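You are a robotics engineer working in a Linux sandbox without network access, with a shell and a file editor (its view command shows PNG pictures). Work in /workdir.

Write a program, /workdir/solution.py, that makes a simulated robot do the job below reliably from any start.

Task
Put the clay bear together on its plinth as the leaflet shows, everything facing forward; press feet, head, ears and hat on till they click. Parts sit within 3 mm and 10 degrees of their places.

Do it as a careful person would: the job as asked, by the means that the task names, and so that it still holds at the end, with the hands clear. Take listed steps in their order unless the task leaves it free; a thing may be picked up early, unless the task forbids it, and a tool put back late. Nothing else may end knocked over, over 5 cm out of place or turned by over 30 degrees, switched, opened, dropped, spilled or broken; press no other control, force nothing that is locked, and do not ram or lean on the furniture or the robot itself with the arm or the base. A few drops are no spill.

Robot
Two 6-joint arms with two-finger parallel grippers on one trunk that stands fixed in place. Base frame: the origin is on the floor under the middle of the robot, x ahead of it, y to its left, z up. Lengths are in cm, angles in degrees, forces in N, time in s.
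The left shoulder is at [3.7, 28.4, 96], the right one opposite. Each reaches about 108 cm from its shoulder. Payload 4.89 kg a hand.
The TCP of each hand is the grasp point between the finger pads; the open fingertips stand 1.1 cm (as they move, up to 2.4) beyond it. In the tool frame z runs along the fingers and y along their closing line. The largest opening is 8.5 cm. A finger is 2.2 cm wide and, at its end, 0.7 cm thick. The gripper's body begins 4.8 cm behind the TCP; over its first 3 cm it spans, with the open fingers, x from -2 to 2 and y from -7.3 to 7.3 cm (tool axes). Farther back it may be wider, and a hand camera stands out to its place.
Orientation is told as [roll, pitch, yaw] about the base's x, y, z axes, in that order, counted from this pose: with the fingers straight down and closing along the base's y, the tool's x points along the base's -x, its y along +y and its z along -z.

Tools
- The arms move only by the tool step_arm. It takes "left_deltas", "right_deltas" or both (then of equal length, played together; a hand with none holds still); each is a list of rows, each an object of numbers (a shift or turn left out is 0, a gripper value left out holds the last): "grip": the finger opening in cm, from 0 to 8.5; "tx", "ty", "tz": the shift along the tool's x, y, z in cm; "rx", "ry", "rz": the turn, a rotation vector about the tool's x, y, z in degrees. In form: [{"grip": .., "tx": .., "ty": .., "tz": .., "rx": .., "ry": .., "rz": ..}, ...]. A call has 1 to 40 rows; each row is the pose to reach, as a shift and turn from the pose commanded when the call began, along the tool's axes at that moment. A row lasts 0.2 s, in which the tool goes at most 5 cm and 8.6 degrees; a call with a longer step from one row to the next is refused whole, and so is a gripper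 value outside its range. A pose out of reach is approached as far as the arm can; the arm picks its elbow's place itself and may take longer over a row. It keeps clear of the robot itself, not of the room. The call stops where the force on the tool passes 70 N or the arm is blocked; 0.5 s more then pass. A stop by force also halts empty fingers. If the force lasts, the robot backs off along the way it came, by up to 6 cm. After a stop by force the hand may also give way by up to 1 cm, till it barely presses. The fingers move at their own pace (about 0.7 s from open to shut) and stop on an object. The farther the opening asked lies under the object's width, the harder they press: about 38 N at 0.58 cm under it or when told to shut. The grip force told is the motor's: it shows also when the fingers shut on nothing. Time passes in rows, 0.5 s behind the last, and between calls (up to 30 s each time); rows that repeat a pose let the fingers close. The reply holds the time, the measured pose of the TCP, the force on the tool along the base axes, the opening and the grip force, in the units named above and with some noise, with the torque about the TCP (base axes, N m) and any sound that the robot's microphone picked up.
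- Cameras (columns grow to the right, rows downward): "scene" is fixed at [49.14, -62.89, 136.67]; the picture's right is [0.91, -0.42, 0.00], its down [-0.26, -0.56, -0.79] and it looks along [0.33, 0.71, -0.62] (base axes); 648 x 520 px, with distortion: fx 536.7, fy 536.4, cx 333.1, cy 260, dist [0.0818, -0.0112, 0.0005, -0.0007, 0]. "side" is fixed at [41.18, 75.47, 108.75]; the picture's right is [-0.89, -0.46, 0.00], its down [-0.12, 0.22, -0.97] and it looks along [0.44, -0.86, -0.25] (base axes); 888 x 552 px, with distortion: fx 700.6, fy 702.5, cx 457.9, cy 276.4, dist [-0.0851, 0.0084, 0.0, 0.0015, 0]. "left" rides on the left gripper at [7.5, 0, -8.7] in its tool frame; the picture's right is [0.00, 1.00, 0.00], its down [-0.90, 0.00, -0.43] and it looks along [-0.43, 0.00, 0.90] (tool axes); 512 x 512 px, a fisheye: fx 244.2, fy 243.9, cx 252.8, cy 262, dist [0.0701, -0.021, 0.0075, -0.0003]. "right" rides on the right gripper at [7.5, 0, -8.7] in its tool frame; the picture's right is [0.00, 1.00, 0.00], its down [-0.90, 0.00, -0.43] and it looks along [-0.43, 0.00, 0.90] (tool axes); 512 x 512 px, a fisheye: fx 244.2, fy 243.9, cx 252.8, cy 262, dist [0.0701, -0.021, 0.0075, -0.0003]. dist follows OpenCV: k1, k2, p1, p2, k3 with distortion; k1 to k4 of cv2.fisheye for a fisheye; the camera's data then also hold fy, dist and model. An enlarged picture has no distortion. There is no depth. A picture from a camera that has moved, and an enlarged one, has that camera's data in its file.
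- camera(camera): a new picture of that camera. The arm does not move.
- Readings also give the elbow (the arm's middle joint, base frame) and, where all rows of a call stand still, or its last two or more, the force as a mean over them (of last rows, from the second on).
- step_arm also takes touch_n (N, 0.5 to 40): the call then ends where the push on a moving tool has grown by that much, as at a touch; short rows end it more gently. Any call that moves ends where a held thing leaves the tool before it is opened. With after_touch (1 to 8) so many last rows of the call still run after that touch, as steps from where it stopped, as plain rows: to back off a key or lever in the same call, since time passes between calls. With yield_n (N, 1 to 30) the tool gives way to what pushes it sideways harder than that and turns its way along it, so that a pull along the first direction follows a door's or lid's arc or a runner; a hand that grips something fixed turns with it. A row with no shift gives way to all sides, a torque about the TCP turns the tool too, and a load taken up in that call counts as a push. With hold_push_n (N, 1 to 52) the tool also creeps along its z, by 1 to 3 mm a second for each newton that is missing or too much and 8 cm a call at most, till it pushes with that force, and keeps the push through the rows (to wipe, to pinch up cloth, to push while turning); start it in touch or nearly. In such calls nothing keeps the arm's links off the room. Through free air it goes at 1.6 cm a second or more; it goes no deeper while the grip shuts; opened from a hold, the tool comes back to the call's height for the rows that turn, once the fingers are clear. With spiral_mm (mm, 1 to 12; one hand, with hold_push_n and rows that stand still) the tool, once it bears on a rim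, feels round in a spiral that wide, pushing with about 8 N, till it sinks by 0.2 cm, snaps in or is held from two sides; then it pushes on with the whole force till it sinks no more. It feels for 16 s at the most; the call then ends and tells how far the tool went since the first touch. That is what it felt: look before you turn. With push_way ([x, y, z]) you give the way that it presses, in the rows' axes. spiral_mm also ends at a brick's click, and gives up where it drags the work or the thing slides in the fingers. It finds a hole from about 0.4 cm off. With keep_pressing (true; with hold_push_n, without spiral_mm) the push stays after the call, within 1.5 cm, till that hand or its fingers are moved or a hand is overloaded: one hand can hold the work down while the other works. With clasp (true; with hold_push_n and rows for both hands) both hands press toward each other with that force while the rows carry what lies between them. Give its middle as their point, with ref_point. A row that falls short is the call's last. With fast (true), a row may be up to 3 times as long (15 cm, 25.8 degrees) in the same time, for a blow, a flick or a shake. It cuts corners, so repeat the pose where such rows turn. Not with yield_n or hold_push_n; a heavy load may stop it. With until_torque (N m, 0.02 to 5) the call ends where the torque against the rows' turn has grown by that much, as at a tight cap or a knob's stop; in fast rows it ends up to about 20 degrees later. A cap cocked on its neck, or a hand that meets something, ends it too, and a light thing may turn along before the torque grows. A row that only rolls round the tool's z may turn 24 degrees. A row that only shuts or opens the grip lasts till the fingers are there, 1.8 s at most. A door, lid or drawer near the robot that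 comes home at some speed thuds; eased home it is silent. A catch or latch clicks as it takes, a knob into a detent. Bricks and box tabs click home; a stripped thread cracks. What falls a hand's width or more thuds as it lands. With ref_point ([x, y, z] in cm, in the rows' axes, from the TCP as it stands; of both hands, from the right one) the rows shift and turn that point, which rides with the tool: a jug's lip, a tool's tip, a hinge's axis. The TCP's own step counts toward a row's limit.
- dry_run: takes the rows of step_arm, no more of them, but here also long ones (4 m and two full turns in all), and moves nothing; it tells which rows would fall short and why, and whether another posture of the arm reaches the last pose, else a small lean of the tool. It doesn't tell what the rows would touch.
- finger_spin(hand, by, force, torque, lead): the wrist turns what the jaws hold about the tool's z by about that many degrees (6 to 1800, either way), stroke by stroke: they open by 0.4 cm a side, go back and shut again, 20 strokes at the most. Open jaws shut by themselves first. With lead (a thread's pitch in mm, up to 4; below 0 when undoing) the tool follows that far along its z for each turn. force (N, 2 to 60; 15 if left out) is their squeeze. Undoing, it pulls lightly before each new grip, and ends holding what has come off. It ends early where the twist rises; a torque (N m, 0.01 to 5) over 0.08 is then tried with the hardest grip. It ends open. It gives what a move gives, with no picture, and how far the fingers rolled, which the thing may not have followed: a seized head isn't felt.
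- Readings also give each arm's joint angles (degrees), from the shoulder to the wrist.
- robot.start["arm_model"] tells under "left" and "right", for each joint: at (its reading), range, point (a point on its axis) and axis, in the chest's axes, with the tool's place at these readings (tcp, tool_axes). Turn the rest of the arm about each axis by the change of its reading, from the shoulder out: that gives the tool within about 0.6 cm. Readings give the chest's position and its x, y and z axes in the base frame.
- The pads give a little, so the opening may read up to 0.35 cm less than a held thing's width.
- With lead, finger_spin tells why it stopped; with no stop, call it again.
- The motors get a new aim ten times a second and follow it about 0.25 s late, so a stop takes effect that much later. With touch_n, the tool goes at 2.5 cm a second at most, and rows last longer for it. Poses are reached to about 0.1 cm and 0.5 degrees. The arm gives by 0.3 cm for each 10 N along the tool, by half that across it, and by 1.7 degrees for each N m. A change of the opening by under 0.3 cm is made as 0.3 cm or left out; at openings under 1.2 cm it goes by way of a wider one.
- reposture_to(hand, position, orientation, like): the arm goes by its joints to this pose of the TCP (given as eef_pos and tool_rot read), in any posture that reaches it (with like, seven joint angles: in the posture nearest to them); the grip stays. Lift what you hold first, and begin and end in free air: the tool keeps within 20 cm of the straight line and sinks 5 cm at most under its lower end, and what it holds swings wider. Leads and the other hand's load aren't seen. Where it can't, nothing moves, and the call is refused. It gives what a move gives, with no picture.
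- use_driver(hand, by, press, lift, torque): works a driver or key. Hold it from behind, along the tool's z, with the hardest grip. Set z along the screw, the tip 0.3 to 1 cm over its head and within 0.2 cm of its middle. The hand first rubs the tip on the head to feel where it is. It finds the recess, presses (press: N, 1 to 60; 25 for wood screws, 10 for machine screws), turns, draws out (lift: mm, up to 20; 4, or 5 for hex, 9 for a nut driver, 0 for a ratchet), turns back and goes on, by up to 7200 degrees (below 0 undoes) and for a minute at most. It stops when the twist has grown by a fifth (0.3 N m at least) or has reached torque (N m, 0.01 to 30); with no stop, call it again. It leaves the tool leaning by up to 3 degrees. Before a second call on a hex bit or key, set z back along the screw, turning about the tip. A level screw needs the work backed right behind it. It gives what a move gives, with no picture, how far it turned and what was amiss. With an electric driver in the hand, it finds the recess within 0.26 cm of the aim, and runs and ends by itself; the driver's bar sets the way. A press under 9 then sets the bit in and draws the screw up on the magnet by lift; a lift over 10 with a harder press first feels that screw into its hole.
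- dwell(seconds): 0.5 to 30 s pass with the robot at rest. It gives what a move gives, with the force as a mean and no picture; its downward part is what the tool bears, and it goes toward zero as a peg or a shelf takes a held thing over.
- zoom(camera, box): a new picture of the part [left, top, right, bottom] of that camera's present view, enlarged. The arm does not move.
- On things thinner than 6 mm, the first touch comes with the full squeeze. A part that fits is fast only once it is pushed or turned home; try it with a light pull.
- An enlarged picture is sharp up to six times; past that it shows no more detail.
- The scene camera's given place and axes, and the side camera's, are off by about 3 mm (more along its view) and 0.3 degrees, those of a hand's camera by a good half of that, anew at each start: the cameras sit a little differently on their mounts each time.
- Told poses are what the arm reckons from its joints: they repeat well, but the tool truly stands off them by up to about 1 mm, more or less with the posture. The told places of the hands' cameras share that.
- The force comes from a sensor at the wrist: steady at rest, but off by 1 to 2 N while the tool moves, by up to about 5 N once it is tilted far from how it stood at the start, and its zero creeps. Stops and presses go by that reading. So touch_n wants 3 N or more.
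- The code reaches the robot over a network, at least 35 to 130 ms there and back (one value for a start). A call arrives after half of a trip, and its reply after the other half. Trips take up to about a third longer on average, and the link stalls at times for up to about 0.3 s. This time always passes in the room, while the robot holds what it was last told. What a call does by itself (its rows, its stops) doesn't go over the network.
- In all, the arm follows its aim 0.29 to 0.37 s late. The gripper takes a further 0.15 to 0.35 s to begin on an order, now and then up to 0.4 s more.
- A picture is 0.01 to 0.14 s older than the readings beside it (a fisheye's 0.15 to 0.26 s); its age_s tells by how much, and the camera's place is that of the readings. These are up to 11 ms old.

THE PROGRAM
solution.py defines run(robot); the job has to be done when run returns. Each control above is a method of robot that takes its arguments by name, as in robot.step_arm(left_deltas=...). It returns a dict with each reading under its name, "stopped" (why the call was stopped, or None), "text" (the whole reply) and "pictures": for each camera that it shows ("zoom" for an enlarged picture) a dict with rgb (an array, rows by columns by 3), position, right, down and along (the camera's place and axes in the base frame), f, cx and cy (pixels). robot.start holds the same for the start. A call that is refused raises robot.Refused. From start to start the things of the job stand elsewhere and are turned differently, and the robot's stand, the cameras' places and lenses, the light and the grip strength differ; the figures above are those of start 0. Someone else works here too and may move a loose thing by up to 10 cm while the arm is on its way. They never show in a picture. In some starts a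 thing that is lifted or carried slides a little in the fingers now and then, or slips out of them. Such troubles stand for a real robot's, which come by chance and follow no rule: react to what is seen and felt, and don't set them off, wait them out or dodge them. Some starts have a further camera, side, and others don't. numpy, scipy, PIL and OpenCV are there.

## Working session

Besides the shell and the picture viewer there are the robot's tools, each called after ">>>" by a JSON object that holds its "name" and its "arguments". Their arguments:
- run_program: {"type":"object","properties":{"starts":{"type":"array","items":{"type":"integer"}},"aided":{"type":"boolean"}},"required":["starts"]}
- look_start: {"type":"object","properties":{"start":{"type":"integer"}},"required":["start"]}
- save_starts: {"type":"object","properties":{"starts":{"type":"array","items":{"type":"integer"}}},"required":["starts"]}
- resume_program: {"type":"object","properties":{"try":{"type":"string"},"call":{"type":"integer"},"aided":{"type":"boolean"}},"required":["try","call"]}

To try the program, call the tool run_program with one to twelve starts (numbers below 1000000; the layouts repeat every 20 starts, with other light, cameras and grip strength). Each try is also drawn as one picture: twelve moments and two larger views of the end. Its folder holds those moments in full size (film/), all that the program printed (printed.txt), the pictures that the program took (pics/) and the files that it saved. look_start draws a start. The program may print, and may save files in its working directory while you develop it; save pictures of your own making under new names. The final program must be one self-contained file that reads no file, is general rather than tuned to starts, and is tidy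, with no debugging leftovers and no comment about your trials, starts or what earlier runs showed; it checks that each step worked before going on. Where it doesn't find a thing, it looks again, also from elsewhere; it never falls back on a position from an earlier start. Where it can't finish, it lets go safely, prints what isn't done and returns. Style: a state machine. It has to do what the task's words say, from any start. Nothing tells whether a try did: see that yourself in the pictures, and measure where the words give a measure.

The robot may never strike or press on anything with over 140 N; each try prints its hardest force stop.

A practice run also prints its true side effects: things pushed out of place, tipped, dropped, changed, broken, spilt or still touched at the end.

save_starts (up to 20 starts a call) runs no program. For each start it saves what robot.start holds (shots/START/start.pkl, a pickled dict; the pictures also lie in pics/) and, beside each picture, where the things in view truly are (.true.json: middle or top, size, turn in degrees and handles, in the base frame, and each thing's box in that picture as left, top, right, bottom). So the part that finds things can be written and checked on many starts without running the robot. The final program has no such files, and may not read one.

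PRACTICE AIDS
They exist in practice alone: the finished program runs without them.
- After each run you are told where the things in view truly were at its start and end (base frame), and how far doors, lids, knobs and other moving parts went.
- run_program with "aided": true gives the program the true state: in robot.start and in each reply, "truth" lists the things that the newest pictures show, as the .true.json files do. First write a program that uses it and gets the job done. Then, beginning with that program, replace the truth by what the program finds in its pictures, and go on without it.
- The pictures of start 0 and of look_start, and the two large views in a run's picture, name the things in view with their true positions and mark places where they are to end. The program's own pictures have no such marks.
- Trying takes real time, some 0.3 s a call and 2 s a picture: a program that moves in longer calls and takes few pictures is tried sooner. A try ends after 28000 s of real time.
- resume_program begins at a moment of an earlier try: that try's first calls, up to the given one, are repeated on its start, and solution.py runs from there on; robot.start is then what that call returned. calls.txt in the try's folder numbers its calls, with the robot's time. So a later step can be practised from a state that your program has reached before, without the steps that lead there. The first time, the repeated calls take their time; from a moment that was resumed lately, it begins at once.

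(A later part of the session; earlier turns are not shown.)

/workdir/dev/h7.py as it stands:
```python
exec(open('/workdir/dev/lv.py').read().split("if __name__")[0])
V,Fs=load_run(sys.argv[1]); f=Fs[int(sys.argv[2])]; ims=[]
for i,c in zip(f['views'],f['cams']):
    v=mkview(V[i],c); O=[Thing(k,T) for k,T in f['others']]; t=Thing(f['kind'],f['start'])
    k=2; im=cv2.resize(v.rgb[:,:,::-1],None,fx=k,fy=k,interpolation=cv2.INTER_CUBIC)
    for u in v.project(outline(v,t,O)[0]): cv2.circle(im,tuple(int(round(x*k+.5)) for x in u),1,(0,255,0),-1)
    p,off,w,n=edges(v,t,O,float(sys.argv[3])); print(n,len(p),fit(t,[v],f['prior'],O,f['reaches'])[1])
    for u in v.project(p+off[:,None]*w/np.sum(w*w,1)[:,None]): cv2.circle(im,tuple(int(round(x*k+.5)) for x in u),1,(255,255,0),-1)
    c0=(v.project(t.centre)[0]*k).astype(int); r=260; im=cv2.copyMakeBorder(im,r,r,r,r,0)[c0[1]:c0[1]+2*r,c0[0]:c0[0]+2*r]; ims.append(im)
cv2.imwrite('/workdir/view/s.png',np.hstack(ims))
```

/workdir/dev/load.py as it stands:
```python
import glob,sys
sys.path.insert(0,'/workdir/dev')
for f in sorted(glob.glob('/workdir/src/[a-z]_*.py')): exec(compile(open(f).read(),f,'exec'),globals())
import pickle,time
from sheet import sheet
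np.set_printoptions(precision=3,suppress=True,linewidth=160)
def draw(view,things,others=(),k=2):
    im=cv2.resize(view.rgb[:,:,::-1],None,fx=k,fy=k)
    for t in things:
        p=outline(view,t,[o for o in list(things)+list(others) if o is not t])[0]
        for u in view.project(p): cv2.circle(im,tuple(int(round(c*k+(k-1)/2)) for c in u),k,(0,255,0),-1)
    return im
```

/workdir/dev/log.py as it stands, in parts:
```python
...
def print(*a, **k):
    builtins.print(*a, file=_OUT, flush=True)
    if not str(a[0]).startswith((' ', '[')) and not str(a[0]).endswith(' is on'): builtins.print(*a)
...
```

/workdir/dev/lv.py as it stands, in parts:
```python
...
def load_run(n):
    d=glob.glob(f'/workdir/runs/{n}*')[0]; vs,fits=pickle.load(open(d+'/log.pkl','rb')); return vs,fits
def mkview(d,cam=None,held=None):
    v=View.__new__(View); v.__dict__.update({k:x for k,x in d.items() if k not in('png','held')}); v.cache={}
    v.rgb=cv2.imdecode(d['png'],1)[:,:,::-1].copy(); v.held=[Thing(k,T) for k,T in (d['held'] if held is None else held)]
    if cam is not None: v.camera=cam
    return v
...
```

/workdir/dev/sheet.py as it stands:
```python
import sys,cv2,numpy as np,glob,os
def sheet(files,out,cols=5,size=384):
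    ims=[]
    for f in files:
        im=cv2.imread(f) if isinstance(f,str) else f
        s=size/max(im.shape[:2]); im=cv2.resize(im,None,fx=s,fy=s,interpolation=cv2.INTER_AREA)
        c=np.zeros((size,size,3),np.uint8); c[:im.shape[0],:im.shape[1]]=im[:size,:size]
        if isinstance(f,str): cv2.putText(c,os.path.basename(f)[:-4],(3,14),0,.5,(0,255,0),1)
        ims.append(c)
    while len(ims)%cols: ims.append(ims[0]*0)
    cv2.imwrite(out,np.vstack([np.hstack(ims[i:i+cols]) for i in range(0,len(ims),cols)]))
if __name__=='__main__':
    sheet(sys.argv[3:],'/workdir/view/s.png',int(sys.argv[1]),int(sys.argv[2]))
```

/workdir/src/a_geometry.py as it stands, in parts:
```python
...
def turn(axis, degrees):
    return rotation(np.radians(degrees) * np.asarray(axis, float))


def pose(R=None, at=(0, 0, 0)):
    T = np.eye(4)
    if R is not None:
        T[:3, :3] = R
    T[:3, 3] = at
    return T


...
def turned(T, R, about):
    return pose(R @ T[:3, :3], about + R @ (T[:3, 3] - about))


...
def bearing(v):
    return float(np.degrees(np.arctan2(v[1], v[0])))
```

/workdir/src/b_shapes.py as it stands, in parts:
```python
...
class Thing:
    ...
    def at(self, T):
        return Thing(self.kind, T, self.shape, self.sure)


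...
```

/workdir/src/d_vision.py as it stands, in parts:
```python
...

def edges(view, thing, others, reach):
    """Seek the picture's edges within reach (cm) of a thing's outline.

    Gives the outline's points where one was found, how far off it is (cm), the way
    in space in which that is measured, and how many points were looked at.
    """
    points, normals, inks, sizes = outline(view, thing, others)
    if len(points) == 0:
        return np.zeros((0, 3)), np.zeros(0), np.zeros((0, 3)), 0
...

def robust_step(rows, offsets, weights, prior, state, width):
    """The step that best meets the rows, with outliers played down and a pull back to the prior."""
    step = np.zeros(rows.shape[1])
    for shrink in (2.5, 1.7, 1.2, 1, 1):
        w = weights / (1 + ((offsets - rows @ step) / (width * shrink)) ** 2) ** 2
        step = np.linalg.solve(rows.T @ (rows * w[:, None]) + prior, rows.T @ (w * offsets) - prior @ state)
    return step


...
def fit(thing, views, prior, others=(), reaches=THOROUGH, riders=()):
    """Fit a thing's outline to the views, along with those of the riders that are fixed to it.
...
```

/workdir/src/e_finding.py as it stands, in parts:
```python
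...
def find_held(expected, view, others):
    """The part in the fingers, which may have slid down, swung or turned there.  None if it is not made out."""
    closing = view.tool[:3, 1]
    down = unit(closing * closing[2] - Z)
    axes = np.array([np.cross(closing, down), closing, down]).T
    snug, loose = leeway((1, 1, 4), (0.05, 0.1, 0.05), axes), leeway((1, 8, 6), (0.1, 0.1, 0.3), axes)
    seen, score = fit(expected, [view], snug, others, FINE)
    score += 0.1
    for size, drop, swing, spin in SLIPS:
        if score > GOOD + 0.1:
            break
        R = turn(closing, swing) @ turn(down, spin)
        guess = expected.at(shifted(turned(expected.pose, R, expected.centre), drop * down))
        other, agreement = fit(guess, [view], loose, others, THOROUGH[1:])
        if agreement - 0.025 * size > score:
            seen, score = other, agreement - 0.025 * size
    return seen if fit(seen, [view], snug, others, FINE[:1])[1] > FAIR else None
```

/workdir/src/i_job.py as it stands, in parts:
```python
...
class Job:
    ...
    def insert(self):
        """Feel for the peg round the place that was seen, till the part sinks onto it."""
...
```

```bash
cd /workdir && export OMP_NUM_THREADS=1 && python3 - <<'E'
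import sys; sys.path.insert(0,'/workdir/dev'); from ed import F
F('d').rep('''        if ink == "any":
            fall[mine] = np.sqrt(np.mean(slope ** 2, 2))''','''        if ink == "any":  # red before red: the edge is likelier to lead into a shadow than out of one
            fall[mine] = np.sqrt(np.mean(slope ** 2, 2)) * np.where(slope[..., 0] > 0, 0.3, 1)''')
E
grep -n "measure body\|judge body" runs/015*/log.txt | cut -c10-170 | awk 'NR%3!=1'; grep -n -B12 -A3 "not to be made" runs/015_start47/log.txt | cut -c1-175 | head -18
```

```text
start39/log.txt:160:    #75 measure body v[51] a=0.85 d=[0.01, 0.01, -0.01] r=[-0.0, -0.1, -0.3] yaw -90.1 ERR [-0.01, -0.08, -0.11] y-90t0
start39/log.txt:161:      judge body [-0.01, 0.02, 0.28]
start40/log.txt:159:    #77 measure body v[54] a=0.81 d=[0.01, -0.02, 0.01] r=[-0.2, -0.3, 0.3] yaw -89.2 ERR [0.06, -0.01, -0.09] y-89t0
start40/log.txt:160:      judge body [-0.02, 0.06, 0.44]
start41/log.txt:178:    #146 measure body v[46] a=0.85 d=[-0.01, -0.02, 0.01] r=[-0.2, -0.3, -0.4] yaw -89.4 ERR [0.01, 0.07, -0.08] y-89t0
start41/log.txt:179:      judge body [-0.03, 0.05, 0.54]
start42/log.txt:178:    #91 measure body v[51] a=0.89 d=[-0.02, -0.0, 0.03] r=[-0.0, -0.1, -0.2] yaw -90.5 ERR [0.01, 0.1, -0.05] y-91t0
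start42/log.txt:179:      judge body [0.03, 0.02, 0.24]
start43/log.txt:459:    #349 measure body v[65] a=0.78 d=[-0.02, 0.0, 0.0] r=[-0.2, -0.3, -1.0] yaw -90.4 ERR [-0.02, -0.01, -0.09] y-90t0
start43/log.txt:460:      judge body [-0.01, 0.01, 1.09]
start44/log.txt:156:    #72 measure body v[49] a=0.82 d=[0.01, -0.02, 0.05] r=[-0.0, -0.3, -0.1] yaw -90.0 ERR [0.04, -0.02, -0.12] y-90t0
start44/log.txt:157:      judge body [-0.03, 0.08, 0.66]
start46/log.txt:152:    #69 measure body v[50] a=0.90 d=[0.02, -0.05, 0.0] r=[-0.7, -0.3, -0.3] yaw -90.2 ERR [0.01, -0.14, -0.13] y-90t0
start46/log.txt:153:      judge body [-0.05, 0.12, 0.78]
start47/log.txt:161:    #115 measure body v[49] a=0.86 d=[-0.04, -0.01, 0.02] r=[-0.3, -0.3, -0.2] yaw -90.4 ERR [-0.02, -0.03, -0.09] y-90t0
start47/log.txt:162:      judge body [0.02, 0.03, 0.43]
start54/log.txt:185:    #129 measure body v[56] a=0.86 d=[-0.03, -0.02, 0.01] r=[0.3, -0.6, -0.4] yaw -89.4 ERR [0.19, -0.16, -0.11] y-89t0
start54/log.txt:186:      judge body [0.01, 0.01, 0.8]
start55/log.txt:171:    #69 measure body v[47] a=0.83 d=[-0.05, -0.02, 0.01] r=[-0.3, -0.4, -0.5] yaw -90.5 ERR [0.03, 0.03, -0.16] y-90t0
start55/log.txt:172:      judge body [-0.02, 0.06, 0.72]
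479-    #415 approach hat v[103] a=0.93 d=[-0.17, 0.45, 0.0] r=[-0.0, 0.0, 4.8] yaw -175.3 ERR [0.01, -0.04, -0.05] y109t0
480-[grasp] real 848s
481-    l 15 rows {'touch_n': 4} t=563.1 p=[69.12, -8.9, 76.01] F=[-0.9, -0.1, -0.4] w=2.84 sq=0.1  
482-    l 1 rows  t=564.5 p=[69.12, -8.9, 76.01] F=[-0.7, -0.1, -0.3] w=1.77 sq=34.7  
483-    #416 grasp hat v[104] a=0.41 d=[-0.0, 0.03, 0.0] r=[-0.0, -0.0, -0.0] yaw -175.3 ERR [0.0, -0.0, -0.15] y109t0
484-    #417 grasp hat v[104] a=0.43 d=[-0.0, 0.03, 0.0] r=[-0.0, -0.0, 5.0] yaw -170.4 ERR [0.01, -0.0, -0.15] y109t0
485-    l 6 rows  t=566.6 p=[69.11, -8.9, 78.99] F=[0.1, 0.4, -0.8] w=1.77 sq=34.7  
486-[align] real 859s
487-    l 27 rows  t=573.0 p=[79.95, 0.05, 91.39] F=[-0.5, -0.3, -0.1] w=1.77 sq=34.6  
488-    l 8 rows  t=575.4 p=[82.1, 2.88, 93.68] F=[-1.0, -0.3, -0.9] w=1.77 sq=35.4  
489-    #418 find_held hat v[105] a=0.48 d=[0.02, 0.0, -0.0] r=[-0.0, 0.9, 0.1] yaw -90.9 ERR [0.01, -0.1, -0.08] y-77t0 rough 0.45
490-      searched 23: NONE best 0.49
491:the hat is not to be made out in the fingers
492-[set_down] real 876s
493-    #442 find_held hat v[106] a=0.47 d=[0.02, 0.0, -0.0] r=[-0.0, 0.9, 0.1] yaw -90.8 ERR [0.02, -0.1, -0.08] y-77t0 rough 0.44
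494-      searched 23: NONE best 0.48
--
502-    l 16 rows  t=592.8 p=[69.22, -7.38, 81.97] F=[0.2, 0.0, -0.9] w=2.81 sq=0.2  
```

```bash
cd /workdir && export OMP_NUM_THREADS=1 && sed -i 's/\[1\] > FAIR else None/[1] > POOR else None/' src/e_finding.py && cat > dev/h8.py <<'E'
exec(open('/workdir/dev/lv.py').read().split("if __name__")[0])
for run,i in (('015_start39',75),('015_start40',77),('015_start41',146),('015_start43',349)):
    V,Fs=load_run(run); f=Fs[i]; views=[mkview(V[i],c,h) for i,c,h in zip(f['views'],f['cams'],f['held'])]; out=[]
    for dy in (-14,-10,-7,-4,4,7,10,14):
        th=Thing(f['kind'],f['end']); th=th.at(turned(th.pose,turn(Z,dy),th.centre))
        g,a=fit(th,views,f['prior'],[Thing(k,T) for k,T in f['others']],f['reaches']); out.append(f"{dy}:{bearing(g.pose[:3,0])+90:.1f}({a:.2f})")
    print(run,*out)
E
python3 dev/h8.py; python3 dev/h7.py 015_start47 418 0.2; cp view/s.png view/a.png; python3 dev/h7.py 015_start40 77 0.6; python3 -c "
import cv2,numpy as np
cv2.imwrite('/workdir/view/s.png',np.hstack([cv2.imread('/workdir/view/a.png'),cv2.imread('/workdir/view/s.png')]))"
```

```text
015_start39 -14:-7.0(0.48) -10:-6.9(0.48) -7:-6.9(0.48) -4:-0.2(0.78) 4:-0.2(0.78) 7:6.8(0.48) 10:7.0(0.47) 14:7.2(0.48)
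015_start40 -14:-5.4(0.45) -10:-5.3(0.45) -7:-5.2(0.46) -4:0.7(0.81) 4:0.8(0.81) 7:7.4(0.54) 10:7.3(0.54) 14:7.5(0.53)
015_start41 -14:-6.7(0.42) -10:-6.6(0.43) -7:-6.5(0.43) -4:0.3(0.78) 4:0.3(0.78) 7:7.9(0.43) 10:7.9(0.43) 14:8.0(0.42)
015_start43 -14:-7.3(0.42) -10:-6.9(0.44) -7:-6.8(0.44) -4:-0.4(0.71) 4:-0.4(0.71) 7:6.5(0.44) 10:6.5(0.44) 14:6.6(0.44)
0 0 0.0
140 140 0.8138875003638729
```

View /workdir/view/s.png

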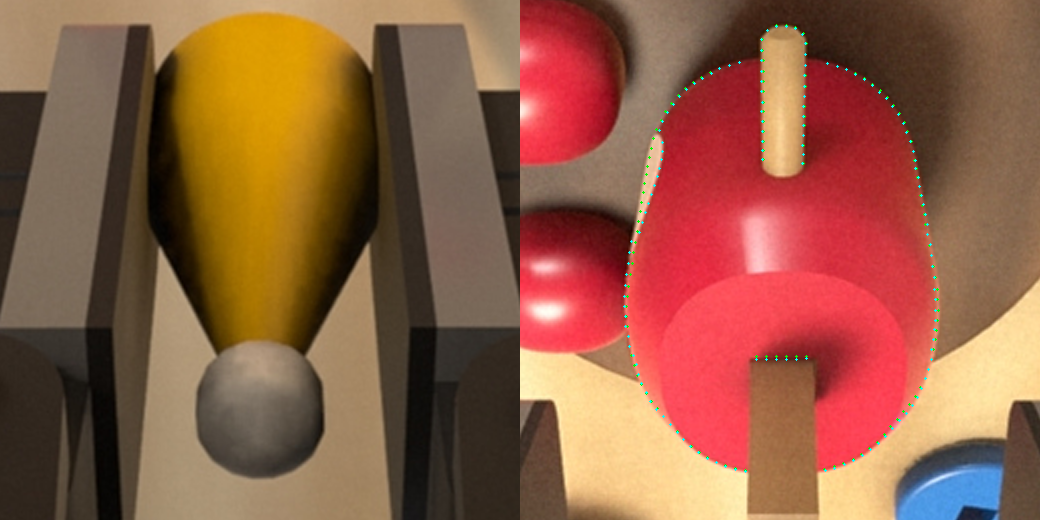

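```bash
cd /workdir && for r in 39 41 42; do echo == $r; grep -B9 "did not shut" runs/015_start$r/log.txt | grep -v "^\[" | cut -c1-170; grep -A22 "did not shut" runs/015_start$r/log.txt | grep identify | cut -c1-170; done; grep -B3 -A25 "no way to take" runs/015_start39/log.txt | grep "PLAN\|^\[\|ident\|no way" | cut -c1-150
```

```text
== 39
  PLAN right ear left from [68.3, 12.1, 74.4] cost 0.1 w 1.34 lean 0/0 tip [0.0, 0.0, 0.15]
    r 30 rows  t=429.1 p=[43.97, -41.92, 108.0] F=[-0.6, -0.7, 1.0] w=8.52 sq=0.0  
    l 28 rows  t=435.4 p=[68.25, 12.07, 82.02] F=[0.5, -0.1, -0.3] w=2.33 sq=0.1  
    #232 approach ear v[91] a=0.82 d=[0.24, 0.05, 0.0] r=[0.0, -0.0, 0.5] yaw -59.6 ERR [0.01, -0.08, -0.07] y-60t0
    l 15 rows {'touch_n': 4} t=439.8 p=[68.49, 12.13, 76.06] F=[0.4, -0.3, 0.2] w=2.33 sq=0.1  
    l 1 rows  t=441.2 p=[68.5, 12.13, 76.06] F=[0.3, -0.4, -0.1] w=0.0 sq=21.0  
grasp: the fingers did not shut on the ear
    identify red [74.4, 7.2, 74.4] v[96, 97]  -> ('ERR [-0.0, 0.03, -0.07] y-58t0', 'ear', True, [74.6, 7.1, 74.4], [-0.0, 0.0, -1.0], 121)
== 41
  PLAN restage ear right from [65.0, -20.0, 74.1] cost 3.1 w 1.97 lean 8/59 tip [0.0, -0.38, 1.15]
    r 27 rows  t=402.5 p=[67.62, -15.17, 89.3] F=[0.5, 0.3, 0.9] w=2.91 sq=0.1  
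    r 19 rows  t=407.1 p=[66.02, -20.71, 82.13] F=[-0.7, -1.1, 1.1] w=2.91 sq=0.0  
    #329 approach ear v[77] a=0.92 d=[-0.22, 0.03, -0.0] r=[-0.0, -0.0, -0.7] yaw 52.2 ERR [-0.27, 0.11, -0.1] y52t90
    r 15 rows {'touch_n': 4} t=411.6 p=[65.23, -20.33, 76.11] F=[-0.1, -0.2, 1.9] w=2.91 sq=0.0  
    r 1 rows  t=413.2 p=[65.23, -20.33, 76.11] F=[-0.3, -1.1, 1.3] w=0.0 sq=22.9  
grasp: the fingers did not shut on the ear
    identify red [66.7, -14.2, 74.4] v[82, 83]  -> ('ERR [-0.02, 0.06, -0.1] y56t90', 'ear', True, [67.1, -14.7, 74.1], [-0.0, -1.0, -0.0], 56)
== 42
  PLAN restage ear left from [63.9, 11.2, 74.1] cost 3.3 w 1.97 lean 7/59 tip [0.0, -0.38, 1.15]
    r 32 rows  t=427.9 p=[44.13, -42.0, 108.11] F=[-0.4, 0.4, -1.0] w=8.46 sq=0.1  
    l 26 rows  t=433.9 p=[62.69, 11.43, 82.12] F=[-1.3, -0.2, 0.5] w=3.0 sq=0.1  
    #253 approach ear v[92] a=0.91 d=[0.05, -0.04, -0.0] r=[-0.0, 0.0, 0.6] yaw -102.6 ERR [0.13, 0.04, -0.07] y-102t90
    l 15 rows {'touch_n': 4} t=438.3 p=[63.47, 11.31, 76.15] F=[-0.8, -0.2, 0.3] w=3.0 sq=0.1  
    l 1 rows  t=439.8 p=[63.46, 11.31, 76.15] F=[-1.0, -0.3, 0.4] w=0.0 sq=23.8  
grasp: the fingers did not shut on the ear
    identify red [66.3, 4.8, 74.5] v[97, 98]  -> ('ERR [0.05, 0.1, -0.07] y-103t90', 'ear', True, [66.4, 4.7, 74.1], [-0.0, -1.0, -0.0], -103)
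[choose] real 446s
choose: no way to take the arm
[recover] real 482s
[survey] real 506s
    identify red [60.1, -4.7, 74.4] v[67, 68]  -> ('ERR [0.04, -0.11, -0.12] y129t0', 'arm', True, [59.8, -4.0, 75.4], [0.0, -0.0, -1.0], -52)
[examine] real 524s
[choose] real 524s
  PLAN left arm right from [59.8, -4.0, 75.4] cost 0.1 w 2.25 lean 1/0 tip [0.3, 0.0, 1.0]
[approach] real 525s
[grasp] real 535s
```

```bash
cd /workdir && cat src/h_planner.py
```

```text
# ------------------------------------------------------------------- planning

STANDOFF, LIFT, HOVER, TABLE_MARGIN = 6.0, 3.0, 1.6, 0.15
SLACK_ON_TABLE, SLACK_ON_FIGURE = 1.0, 0.5
ASIDES = np.arange(-0.9, 0.91, 0.1)


def outfit(width, held=None):
    """The hand's boxes, grown the more the farther they are from the fingertips, and one for the held part."""
    low, high = hand_boxes(width)
    grow = 0.05 * np.maximum(0, fingertip(width) - high[:, 2:] - 1)
    low, high = low - grow, high + grow
    if held:
        low, high = np.vstack([low, held.corners.min(0)]), np.vstack([high, held.corners.max(0)])
    return low, high


def lowest(T, boxes):
    """The height of the lowest corner of the boxes."""
    return T[2, 3] + np.minimum(boxes[0] * T[2, :3], boxes[1] * T[2, :3]).sum(1).min()


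@dataclass
class Space:
    """The table's level, and balls that stand for the things on it."""
    level: float
    points: np.ndarray
    radii: np.ndarray

    def around(self, point, reach):
        near = np.linalg.norm(self.points - point, axis=1) - self.radii < reach
        return Space(self.level, self.points[near], self.radii[near])

    def gap(self, arm, q, boxes, most=4.0):
        """The least room between the arm in this posture and anything else."""
        T, (centres, radii) = arm.forward(q), arm.bones(q)
        low, high = boxes
        local = (self.points - T[:3, 3]) @ T[:3, :3]
        near = np.maximum(low.min(0) - local, local - high.max(0)).max(1) < most + self.radii
        outside = np.maximum(low - local[near, None], local[near, None] - high).clip(0)
        tall = self.points[:, 2] + self.radii + most > (centres[:, 2] - radii).min()
        return min(lowest(T, boxes) - self.level, (centres[:, 2] - radii).min() - self.level - 1,
                   (np.linalg.norm(outside, axis=2) - self.radii[near, None]).min(initial=most),
                   (cdist(self.points[tall], centres) - self.radii[tall, None] - radii - 1).min(initial=most))

    def headway(self, T, boxes, most=3.0):
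        """How far the hand, coming along its fingers, may go past this pose, for each of the shifts aside."""
        low, high = boxes
        local, radii = (self.points - T[:3, 3]) @ T[:3, :3], self.radii[:, None]
        across = np.maximum(low[:, 1] - local[:, 1:2], local[:, 1:2] - high[:, 1]).clip(0)
        i, k = np.nonzero((across < radii) & (local[:, 2:] - radii < high[:, 2] + most)
                          & (local[:, 2:] + radii > low[:, 2] - STANDOFF)
                          & (local[:, :1] + radii > low[:, 0] - 1) & (local[:, :1] - radii < high[:, 0] + 1))
        x = local[i, :1] - ASIDES
        inside = radii[i] ** 2 - across[i, k, None] ** 2 - np.maximum(low[k, :1] - x, x - high[k, :1]).clip(0) ** 2
        room = np.where(inside > 0, local[i, 2:] - high[k, 2:] - np.sqrt(inside.clip(0)), most).min(0, initial=most)
        above = lowest(T, boxes) + ASIDES * T[2, 0] - self.level - TABLE_MARGIN
        return np.minimum(room, above / max(-T[2, 2], 1e-3))


class Grip:
    """One way of turning the hand to a part, with the fingertips level with the middle of what they should cover."""

    def __init__(self, kind, rank, closing, width, heights, swing):
        along = turn(closing, swing) @ -Z
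        contacts = np.outer(heights, Z)
        self.kind, self.rank, self.width = kind, rank, width
        self.pose = pose(np.array([np.cross(closing, along), closing, along]).T,
                         contacts.mean(0) - fingertip(width) * along)
        self.contacts = (contacts - contacts.mean(0)) @ self.pose[:3, :3]

    def deepest(self):
        """How far the fingertips should go past that middle at most, for each of the shifts aside."""
        skin = SHAPES[self.kind].skin
        own = Space(-1e3, skin, np.full(len(skin), 0.1)).headway(self.pose, outfit(self.width + 0.35))
        return np.minimum(own, self.contacts[:, 2].max() + 0.8)

    def cover(self, depths):
        """How well the pads lie on the part, from 0 to 1, for each of the shifts aside."""
        inside = np.minimum(PAD_HALF - abs(self.contacts[:, :1] - ASIDES), depths - self.contacts[:, 2:])
        return np.clip(inside / 0.5, 0, 1).mean(0)


GRIP_CHOICES = {kind: [Grip(kind, rank, sign * axis, width, heights, swing)
                       for rank, (axis, width, heights) in enumerate(ways)
                       for sign in (1, -1) for swing in np.arange(0, 360, 7.5)]
                for kind, ways in GRIPS.items()}


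def strain(arm, T):
    """How awkward a pose is for an arm: stretched, near the wrist's dead point, or near the end of its roll."""
    q = arm.solve(T)
    if q is None:
        return np.inf
    return max(0, 45 - q[2]) / 30 + max(0, abs(q[4] - 90) - 45) / 20 + max(0, abs(q[5]) - 155) / 20


class Station:
    """A pose at which a part is taken or left, and the way along which it comes to rest there."""

    def __init__(self, at, space, way=-Z, travel=LIFT, on_figure=False):
        self.at, self.way, self.travel, self.on_figure = at, way, travel, on_figure
        self.space, self.close = space, space.around(at[:3, 3], 26)
        self.slack = SLACK_ON_FIGURE if on_figure else SLACK_ON_TABLE
        self.depths = {}

    def lean(self, grip):
        return angle(self.at[:3, :3] @ grip.pose[:3, 2], -Z)

    def faces(self, grip):
        return self.lean(grip) < (100 if self.on_figure else 64)

    def cost(self, hand, grip):
        lean = self.lean(grip) / (110 if self.on_figure else 45)
        return lean ** 2 + strain(hand.arm, self.at @ grip.pose)

    def headway(self, grip):
        if grip not in self.depths:
            boxes = np.concatenate([outfit(grip.width), outfit(grip.width + self.slack)], 1)
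            self.depths[grip] = self.close.headway(self.at @ grip.pose, boxes)
        return self.depths[grip]

    def allows(self, hand, grasp, width, give=0.03):
        """Whether the arm gets there with the part, and away again without it."""
        T = self.at @ grasp
        moves = [(shifted(T, -share * self.travel * self.way), width) for share in (0, 0.25, 0.5, 1)]
        moves += [(T, width + self.slack), (backed(T, STANDOFF), width + self.slack)]
        postures = [(hand.arm.solve(tool), opening) for tool, opening in moves]
        return all(q is not None for q, _ in postures) and \
            all(self.space.gap(hand.arm, q, outfit(opening), 1) > -give for q, opening in postures)


@dataclass
class Plan:
    """Which hand takes which part, how, and where to: onto a slot, or else to another place on the table."""
    cost: float
    hand: Hand
    grasp: np.ndarray  # the pose of the tool in the part's frame
    width: float
    goal: np.ndarray  # the pose of the part when it is let go
    part: Thing = None
    slot: Slot = None
    symmetry: np.ndarray = field(default_factory=pose)


def cheapest(plans):
    return min(filter(None, plans), key=lambda plan: plan.cost, default=None)


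class Planner:
    """Finds grips, viewpoints and free ways."""

    def __init__(self, room, hands):
        self.room, self.hands = room, hands
        self.random = np.random.default_rng(0)
        self.caprice = 0.0  # noise on the costs, so that a grip that keeps failing is not chosen for ever
        self.own_depths = {}

    def other(self, hand):
        return without(self.hands, hand)[0]

    # Grips

    def slot_station(self, slot, space, symmetry=np.eye(4)):
        return Station(self.room.seat(slot) @ symmetry, space, self.room.way(slot), slot.travel + HOVER, True)

    def transfer(self, kind, source, target, bound=np.inf):
        """The best plan to take a part from one station to another."""
        options = []
        for grip in GRIP_CHOICES[kind]:
            if not (source.faces(grip) and target.faces(grip)):
                continue
            costs = [0.4 * grip.rank + source.cost(hand, grip) + target.cost(hand, grip)
                     + self.caprice * self.random.random() for hand in self.hands]
            if min(costs) >= bound:
                continue
            if grip not in self.own_depths:
                self.own_depths[grip] = grip.deepest()
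            depths = np.min([self.own_depths[grip], source.headway(grip), target.headway(grip)], 0)
            covers = grip.cover(depths)
            flaws = 3 * (1 - covers) + 0.3 * abs(ASIDES)
            best = flaws.argmin()
            if covers[best] > 0.25:
                grasp = grip.pose @ pose(None, (ASIDES[best], 0, depths[best]))
                options += [Plan(cost + flaws[best] + self.crossing(hand, source, target), hand, grasp, grip.width,
                                 target.at) for hand, cost in zip(self.hands, costs)]
        for plan in sorted(options, key=lambda plan: plan.cost):
            if plan.cost < bound and all(station.allows(plan.hand, plan.grasp, plan.width)
                                         and self.spares_other(plan.hand, station.at @ plan.grasp)
                                         for station in (source, target)):
                return plan
        return None

    def crossing(self, hand, *stations):
        """The cost of reaching across to the other arm's side, and of changing arms."""
        across = sum(max(0, -hand.outward * station.at[1, 3]) for station in stations)
        return across / 60 + 0.1 * (distance(hand.pose, hand.rest) < 2)

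    def spares_other(self, hand, T):
        parked = Space(0, *self.other(hand).balls(self.other(hand).rest))
        return parked.gap(hand.arm, hand.arm.solve(T), outfit(WIDEST)) > 1

    def mounting(self, part, targets, space, bound=np.inf):
        """The best plan to put a part straight onto one of the targets, or home if it is on its peg already."""
        best, lying = None, Station(part.pose, space)
        for slot, symmetry, target in targets:
            engaged = self.room.on_peg(slot, part)
            if engaged and twist(part.pose, target.at) > 50:
                continue
            source = Station(part.pose, space, travel=0, on_figure=True) if engaged else lying
            plan = self.transfer(part.kind, source, target, bound + 10 * engaged)
            if plan:
                plan.part, plan.slot, plan.symmetry, plan.cost = part, slot, symmetry, plan.cost - 10 * engaged
                best, bound = plan, plan.cost
        return best

    def rest_poses(self, part, spot, downs):
        """The poses of a part on a spot, each with the pose to let it go in: a small one rights itself."""
        for down, yaw in itertools.product(downs, range(0, 360, 30)):
            lying = resting(part.kind, down, yaw, *spot, self.room.level)
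            yield lying, lying.pose
            for tilt in (-24, 24) if part.kind in ("hat", "ear") and down @ Z < -0.99 else ():
                tilted = lying.at(lying.pose @ pose(turn(X, tilt)))
                yield lying, shifted(tilted.pose, (self.room.level - tilted.corners[:, 2].min()) * Z)

    def restaging(self, part, targets, space):
        """The best plan to lay a part down so that it can be mounted from there, or at least lies handier."""
        best, source, downs = None, Station(part.pose, space), STEADY[part.kind]
        if all(angle(down, -part.pose[2, :3]) > 8 for down in downs):
            downs += (-part.pose[2, :3],)
        for spot in self.room.free_spots(part):
            for lying, release in self.rest_poses(part, spot, downs):
                move = self.transfer(part.kind, source, Station(release, space), best.cost if best else np.inf)
                if move:
                    onward = self.mounting(lying, targets, space, best.cost - move.cost if best else np.inf)
                    move.part = part
                    move.cost += onward.cost if onward else 20 + angle(lying.pose[:3, 2], Z) / 15 + self.random.random()
                    best = cheapest([best, move])
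            if best and (best.cost < 7 or not targets):
                break
        return best

    def next_move(self):
        """Mount a part that is due; else lay it down better; else take a neighbour out of its way."""
        room, slots = self.room, self.room.due()
        parts = [part for part in room.loose if part.kind == slots[0].kind]
        spaces = {part: room.space(but=part, fine=True) for part in room.loose}
        targets = {part: [(slot, S, self.slot_station(slot, spaces[part], S))
                          for slot in slots for S in SYMMETRIES[part.kind]] for part in parts}
        plan = cheapest(self.mounting(part, targets[part], spaces[part]) for part in parts)
        if not plan or plan.cost > 4.5:
            plan = cheapest([plan] + [self.restaging(part, targets[part], spaces[part]) for part in parts])
        neighbours = sorted(((length(other.centre - part.centre), other) for part in parts
                             for other in without(room.loose, part)), key=lambda pair: pair[0])
        for apart, other in neighbours:
            if not plan and apart < 11:
                plan = self.restaging(other, [], spaces[other])
        return plan

    def can_mount(self, hand, slot):
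        """Whether the part can be mounted the way it is held now."""
        station = self.slot_station(slot, self.room.space(fine=True))
        return station.allows(hand, inverse(hand.held.pose), hand.width, give=0.079)

    def setting_down(self, hand, wish=None):
        """A pose on the table for the held part: the one wished for, or the nearest that the hand can give it."""
        load, space = hand.load(), self.room.space(fine=True)
        poses = [release for spot in self.room.free_spots(load)
                 for _, release in self.rest_poses(load, spot, STEADY[load.kind])]
        poses.sort(key=lambda T: twist(T, load.pose) + distance(T, load.pose) + angle(T[:3, 2], Z))
        for height, T in itertools.product((0.4, 2), ([] if wish is None else [wish]) + poses):
            if hand.placing(T)[2, 2] < -0.35 and \
                    Station(shifted(T, height * Z), space).allows(hand, inverse(hand.held.pose), hand.width):
                return T
        return None

    def pressing(self, part, space):
        """A hand and a pose in which its shut fingertips lie on the top of a part."""
        top = apply(part.pose, part.shape.points[:, 2].max() * Z)
        options = []
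        for hand, lean, yaw in itertools.product(self.hands, (0, 10, 20), range(-150, 151, 30)):
            R = turn(Z, yaw) @ turn(Y, -lean) @ FINGERS_DOWN
            T = pose(R, top - fingertip(0) * R[:, 2])
            options.append((strain(hand.arm, shifted(T, LIFT * Z)) + lean / 10 + abs(yaw) / 200, hand, T))
        for cost, hand, T in sorted(options, key=lambda option: option[0]):
            if cost < np.inf and Station(shifted(T, -0.15 * Z), space, on_figure=True).allows(hand, np.eye(4), 0):
                return hand, T
        return None, None

    # Viewpoints

    def is_free(self, hand, T, space, width, room=0.6):
        q = hand.arm.solve(T)
        return q is not None and space.gap(hand.arm, q, outfit(width, hand.held)) > room and self.spares_other(hand, T)

    def viewpoints(self, hands, point, bearings, lean, reach, but=()):
        """Hands and poses from which a point is in free view, looking along these bearings."""
        space = self.room.space()
        others = [thing for thing in self.room.things() if length(thing.centre - point) > 1 and thing.kind not in but]
        for yaw, farther, hand in itertools.product(bearings, (0, 5, 10), hands):
            R = turn(Z, yaw) @ turn(Y, -lean) @ FINGERS_DOWN
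            T = pose(R, point - (reach + farther) * R @ turn(Y, -15) @ Z - R @ LENS[:3, 3])
            if self.is_free(hand, T, space, WIDEST, 1.5) and hand.aimed(T).sees(point[None], others)[0]:
                yield hand, T

    def sighting(self, hand, slot):
        """A pose near the slot from which the camera sees the peg and its parent past the held part."""
        parent, way, space = self.room.part(slot.parent), self.room.way(slot), self.room.space()
        entry = shifted(hand.placing(self.room.seat(slot)), -slot.travel * way)
        points, tip = apply(parent.pose, parent.shape.sparse), apply(parent.pose, slot.tip)
        halo, figure, options = tip + 0.7 * np.vstack([np.eye(3), -np.eye(3)]), self.room.figure(), []
        for up, back, aside, inward in itertools.product((2, 4), (0, 3, 6), (0, 3, 6), (0, 4)):
            T = shifted(backed(entry, back), -up * way - aside * entry[:3, 0] - inward * X)
            if self.is_free(hand, T, space, hand.width, 0.8):
                view = hand.aimed(T)
                in_view = view.sees((tip - 0.1 * way)[None], figure)[0] + view.sees(halo).mean() + view.sees(points).mean()
                inks = outline(view, view.held.pop(), figure)[2]
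                stands_out = np.sum(inks != "any") / (len(inks) + 1)
                options.append((in_view + 0.5 * stands_out - 0.04 * distance(T, entry), T))
        return max(options, key=lambda option: option[0], default=(0, None))[1]

    # Ways

    def passable(self, hand, corners, space, boxes):
        """Whether the arm keeps clear on its way through these postures.  It may be tight at the two ends."""
        arm = hand.arm
        counts = [int(sum(sweep(arm, a, b) * (1, 0.3)) / 0.7) + 1 for a, b in zip(corners, corners[1:])]
        path = np.vstack([np.linspace(a, b, n, endpoint=False) for a, b, n in zip(corners, corners[1:], counts)])
        first, last, i = space.gap(arm, corners[0], boxes), space.gap(arm, corners[-1], boxes), 1
        while i < len(path):
            need = min(1.0, first - 0.15 + 0.15 * max(0, i - 5), last - 0.15 + 0.15 * max(0, len(path) - i - 5))
            gap = space.gap(arm, path[i], boxes)
            if gap < need:
                return False
            i += max(1, int((gap - 1) / 0.7))
        return True

    def route(self, hand, goal, width):
        """The poses, one a row, of a free way to the goal that keeps low but above any loose part."""
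        arm, here, other = hand.arm, hand.pose, self.other(hand)
        space = self.room.space(arms=[other.balls(other.pose)])
        boxes = np.concatenate([outfit(hand.width, hand.held), outfit(width)], 1)
        if arm.solve(goal) is None:
            return None

        def raised(T, height):
            return shifted(T, max(0, space.level + height - lowest(T, boxes)) * Z)

        def detours():
            if distance(here, goal) < 14:
                yield []
            for height in (7, 10, 13, 16, 20, 26):
                yield [raised(here, height), raised(goal, height)]
                yield [raised(backed(here, 4), height), raised(backed(goal, 4), height)]
            for spread in np.linspace(3, 16, 150):
                ends = [raised(backed(T, self.random.uniform(0, 6)), self.random.uniform(5, 20)) for T in (here, goal)]
                yield [shifted(T, spread * self.random.normal((-0.5, 0, 0.3), (0.6, 0.8, 0.4))) for T in ends]

        for vias in detours():
            corners = [arm.solve(T, strict=False) for T in (here, *vias, goal)]
            if any(q is None for q in corners):
                continue
            corners[1:-1] = [np.clip(q, *arm.limits.T) for q in corners[1:-1]]
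            if self.passable(hand, corners, space, boxes):
                return [T for a, b in zip(corners, corners[1:]) for T in rows_between(arm, a, b)]
        return None


def sweep(arm, a, b):
    """A bound on how far the tool goes (cm) and turns (degrees) between two postures."""
    poses = [arm.forward(q) for q in np.linspace(a, b, 7)]
    return 6 * np.max([(distance(A, B), twist(A, B)) for A, B in zip(poses, poses[1:])], 0)


def rows_between(arm, a, b):
    """The poses from one posture to another, slowing down into the last."""
    n = int(max(*sweep(arm, a, b) / (3.0, 6.5), abs(a - b).max() / 7) + 0.98)
    return [arm.forward(a + (b - a) * share) for share in np.r_[np.arange(1, n) / n, 1 - 0.3 / n, 1, 1]] if n else []
```

```bash
cd /workdir && grep -n "identify" runs/015_start39/log.txt | head -24 | grep "arm\|None" | cut -c1-175; echo; head -440 runs/015_start43/log.txt | grep -n "PLAN\|^\[\|^[a-z]\|searched\|depth" | cut -c1-120 | awk '/depth/{printf "%s ",$3; next} /\] real/{printf "%s ",$1; next} {print "\n" $0}' | sed 's/[0-9]*:\[/[/g' | cut -c1-420 | head -60
```

```text
14:    identify red [60.2, -5.0, 74.3] v[8, 9]  -> ('ERR [0.28, -0.47, -0.4] y129t0', 'arm', True, [60.1, -4.4, 75.1], [0.0, -0.0, -1.0], -52)
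16:    identify red [69.7, 15.0, 74.3] v[12, 13]  -> ('ERR [0.32, -0.09, -0.32] y6t0', 'arm', True, [69.3, 15.2, 75.2], [0.0, -0.0, -1.0], 5)
22:    identify red [59.7, -2.5, 74.3] v[22, 23]  -> ('ERR [-0.1, 0.36, -0.23] y129t0', 'arm', True, [59.7, -3.5, 75.3], [-0.0, 0.0, -1.0], 130)
240:    identify red [60.1, -4.7, 74.4] v[67, 68]  -> ('ERR [0.04, -0.11, -0.12] y129t0', 'arm', True, [59.8, -4.0, 75.4], [0.0, -0.0, -1.0], -52)

[survey] [calibrate] [examine] [examine] [choose] 
42:  PLAN right foot left from [72.4, 35.6, 74.4] cost 0.3 w 2.6 lean 0/0 tip [0.0, 0.0, 0.15]
[approach] [grasp] [align] [insert] 0.59 0.59 [seat] [press] 0.59 [release] [inspect] 
79:the right foot is on
[choose] 
81:  PLAN left foot left from [55.6, 18.8, 74.4] cost 0.4 w 2.6 lean 1/0 tip [0.0, 0.0, 0.2]
[approach] [grasp] [align] [insert] 0.61 0.61 [seat] [press] 0.61 [release] [inspect] 
118:the left foot is on
[choose] 
120:  PLAN body left from [70.1, 16.7, 76.2] cost 0.0 w 4.8 lean 0/0 tip [0.0, 0.0, 2.3]
[approach] [grasp] [align] 
134:      searched 23: net [0.08, -0.03, 0.37] [1.0, 0.0, -0.0] yaw -90 ERR [-0.05, -0.01, -0.12] y-83t0 best 0.47

139:      searched 23: net [0.04, 0.01, -0.04] [-1.0, -0.0, -7.0] yaw -83 ERR [0.0, 0.04, -0.03] y-83t1 best 0.75
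[align] 
144:      searched 23: net [0.01, 0.02, 0.01] [0.0, 0.0, -0.0] yaw -90 ERR [-0.01, -0.07, -0.06] y-83t2 best 0.48

149:      searched 23: net [0.01, -0.0, -0.05] [-1.0, -0.0, -7.0] yaw -83 ERR [0.03, -0.03, 0.03] y-83t2 best 0.75
[align] 
154:      searched 23: net [-0.0, 0.0, -0.0] [0.0, -0.0, -0.0] yaw -90 ERR [-0.02, -0.06, -0.03] y-83t2 best 0.49

159:      searched 23: net [0.02, -0.01, -0.03] [-1.0, 0.0, -7.0] yaw -83 ERR [0.05, -0.07, -0.01] y-83t2 best 0.74
[insert] 0.17 0.17 -0.05 -0.05 0.08 0.08 0.08 0.08 -0.05 -0.05 0.07 0.07 -0.04 -0.04 -0.04 -0.04 -0.06 -0.06 -0.03 -0.03 -0.04 -0.04 -0.02 -0.02 -0.06 -0.06 -0.03 -0.03 -0.05 -0.05 -0.03 -0.03 -0.08 -0.08 -0.05 -0.05 -0.06 -0.06 [align] 
244:      searched 23: net [0.0, 0.01, -0.0] [0.0, -0.0, -0.0] yaw -90 ERR [0.05, -0.1, -0.05] y-83t2 best 0.48
[insert] 0.09 0.09 -0.03 -0.03 -0.04 -0.04 -0.03 -0.03 -0.09 -0.09 0.11 0.11 -0.07 -0.07 -0.03 -0.03 -0.07 -0.07 -0.06 -0.06 -0.07 -0.07 -0.02 -0.02 -0.06 -0.06 -0.05 -0.05 -0.08 -0.08 -0.05 -0.05 -0.08 -0.08 -0.02 -0.02 -0.07 -0.07 [align] 
331:      searched 23: net [-0.0, -0.01, -0.01] [-0.0, -0.0, 0.0] yaw -90 ERR [0.02, -0.04, -0.02] y-83t2 best 0.50
[insert] 0.07 0.07 -0.04 -0.04 0.04 0.04 -0.05 -0.05 -0.07 -0.07 0.10 0.10 -0.08 -0.08 -0.07 -0.07 -0.05 -0.05 -0.07 -0.07 -0.08 -0.08 -0.02 -0.02 -0.06 -0.06 -0.07 -0.07 -0.08 -0.08 -0.06 -0.06 -0.09 -0.09 -0.04 -0.04 -0.07 -0.07 [align] [set_down] 
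418:      searched 23: net [0.02, 0.01, -0.03] [-2.0, 0.0, -7.0] yaw -83 ERR [0.03, -0.04, -0.0] y-83t2 best 0.77
[choose] 
424:  PLAN body left from [54.7, 4.3, 76.2] cost 0.0 w 4.8 lean 0/0 tip [0.0, 0.0, 2.3]
[approach] [grasp] [align] 
437:      searched 23: net [0.03, 0.0, -0.02] [-0.0, 1.0, -0.0] yaw -89 ERR [-0.01, -0.09, -0.05] y-89t0 best 0.72
```

```bash
cd /workdir && export OMP_NUM_THREADS=1 && grep -n '"any"\|def plain' -A1 src/b_shapes.py | cut -c1-150; sed -n 120,133p runs/015_start43/log.txt | grep "#" | cut -c1-150; sed -i '1a if len(sys.argv)>1: exec(open(sys.argv[1]).read())' dev/h8.py
mk(){ cat > /tmp/p/$1.py <<E
s=open('/workdir/src/d_vision.py').read(); s=s[s.index('def edges'):s.index('def robust_step')]
exec(s.replace("np.where(slope[..., 0] > 0, 0.3, 1)","$2"))
E
}
mk m3 "np.where(slope.sum(2) > 0, 0.3, 1)"; mk m4 "(slope.sum(2) < 0)"; for p in m3 m4; do python3 dev/h8.py /tmp/p/$p.py; done
```

```text
62:    def plain(self, dowels):
63-        """The shape without its paint, and with or without its dowels."""
--
65:        shape.solids = [solid for solid in self.solids if dowels or solid.ink != "any"]
66-        shape.marks = [mark for mark in self.marks if not mark.painted]
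--
129:    plinth = Shape([Solid("-light", disc), Solid("any", post)]
130-                   + [Solid("light", peg(0.28, FOOT_PEG_HEIGHT) + (s * FOOT_PEG[0], FOOT_PEG[1], PLINTH_TOP))
--
141:    dowels = [Solid("any", peg(0.28, DOWEL_END - 2.75) @ turn(Y, 90 * s).T + (2.75 * s, 0, DOWEL_Z)) for s in (-1, 1)]
142-    body = Shape([trunk] + dowels, [patch(trunk, -Y, 0, 2.555, 2.015, 2.07),
--
176:    leaflet = Shape([Solid("any", np.vstack([board, board + LEAFLET_SLOPE]))], step=1.2)
177-    return dict(plinth=plinth, foot=foot, body=body, arm=arm, collar=collar, head=head, ear=ear, hat=hat,
    #56 approach body v[40] a=0.82 d=[-0.07, -0.09, 0.0] r=[-0.0, -0.0, 0.1] yaw 144.4 ERR [-0.09, -0.02, -0.11] y144t0
    #57 grasp body v[41] a=0.61 d=[-0.01, 0.04, 0.0] r=[-0.0, -0.0, -0.0] yaw 144.4 ERR [-0.11, 0.02, -0.11] y144t0
    #58 grasp body v[41] a=0.61 d=[-0.01, 0.04, 0.0] r=[-0.0, -0.0, -0.0] yaw 144.3 ERR [-0.1, 0.02, -0.11] y144t0
    #59 find_held body v[42] a=0.25 d=[0.07, -0.09, 0.04] r=[0.0, 0.6, 1.3] yaw -91.5 ERR [-0.11, -0.02, 0.22] y-83t0 rough 0.52
015_start39 -14:-7.0(0.48) -10:-6.9(0.48) -7:-6.9(0.48) -4:-0.3(0.79) 4:-0.2(0.79) 7:6.8(0.48) 10:6.9(0.46) 14:7.1(0.46)
015_start40 -14:-5.3(0.46) -10:-5.3(0.45) -7:-5.2(0.46) -4:0.7(0.81) 4:0.8(0.81) 7:7.4(0.54) 10:7.3(0.54) 14:7.4(0.53)
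015_start41 -14:-6.7(0.42) -10:-6.6(0.43) -7:-6.5(0.43) -4:0.3(0.78) 4:0.3(0.78) 7:7.9(0.43) 10:7.9(0.43) 14:8.0(0.42)
015_start43 -14:-7.0(0.43) -10:-6.9(0.45) -7:-6.9(0.44) -4:-0.4(0.74) 4:-0.4(0.74) 7:6.5(0.44) 10:6.5(0.44) 14:6.6(0.43)
015_start39 -14:-6.1(0.45) -10:-0.3(0.80) -7:-0.3(0.80) -4:-0.3(0.79) 4:-0.2(0.79) 7:-0.2(0.80) 10:-0.2(0.80) 14:4.9(0.49)
015_start40 -14:-1.7(0.57) -10:0.7(0.81) -7:0.7(0.81) -4:0.7(0.81) 4:0.8(0.81) 7:0.8(0.81) 10:0.8(0.81) 14:4.5(0.65)
015_start41 -14:-6.0(0.41) -10:-5.8(0.42) -7:0.3(0.78) -4:0.3(0.78) 4:0.3(0.78) 7:0.3(0.78) 10:3.1(0.55) 14:7.7(0.40)
015_start43 -14:-0.5(0.73) -10:-0.5(0.74) -7:-0.5(0.74) -4:-0.4(0.74) 4:-0.4(0.74) 7:-0.4(0.74) 10:-0.4(0.74) 14:-0.2(0.76)
```

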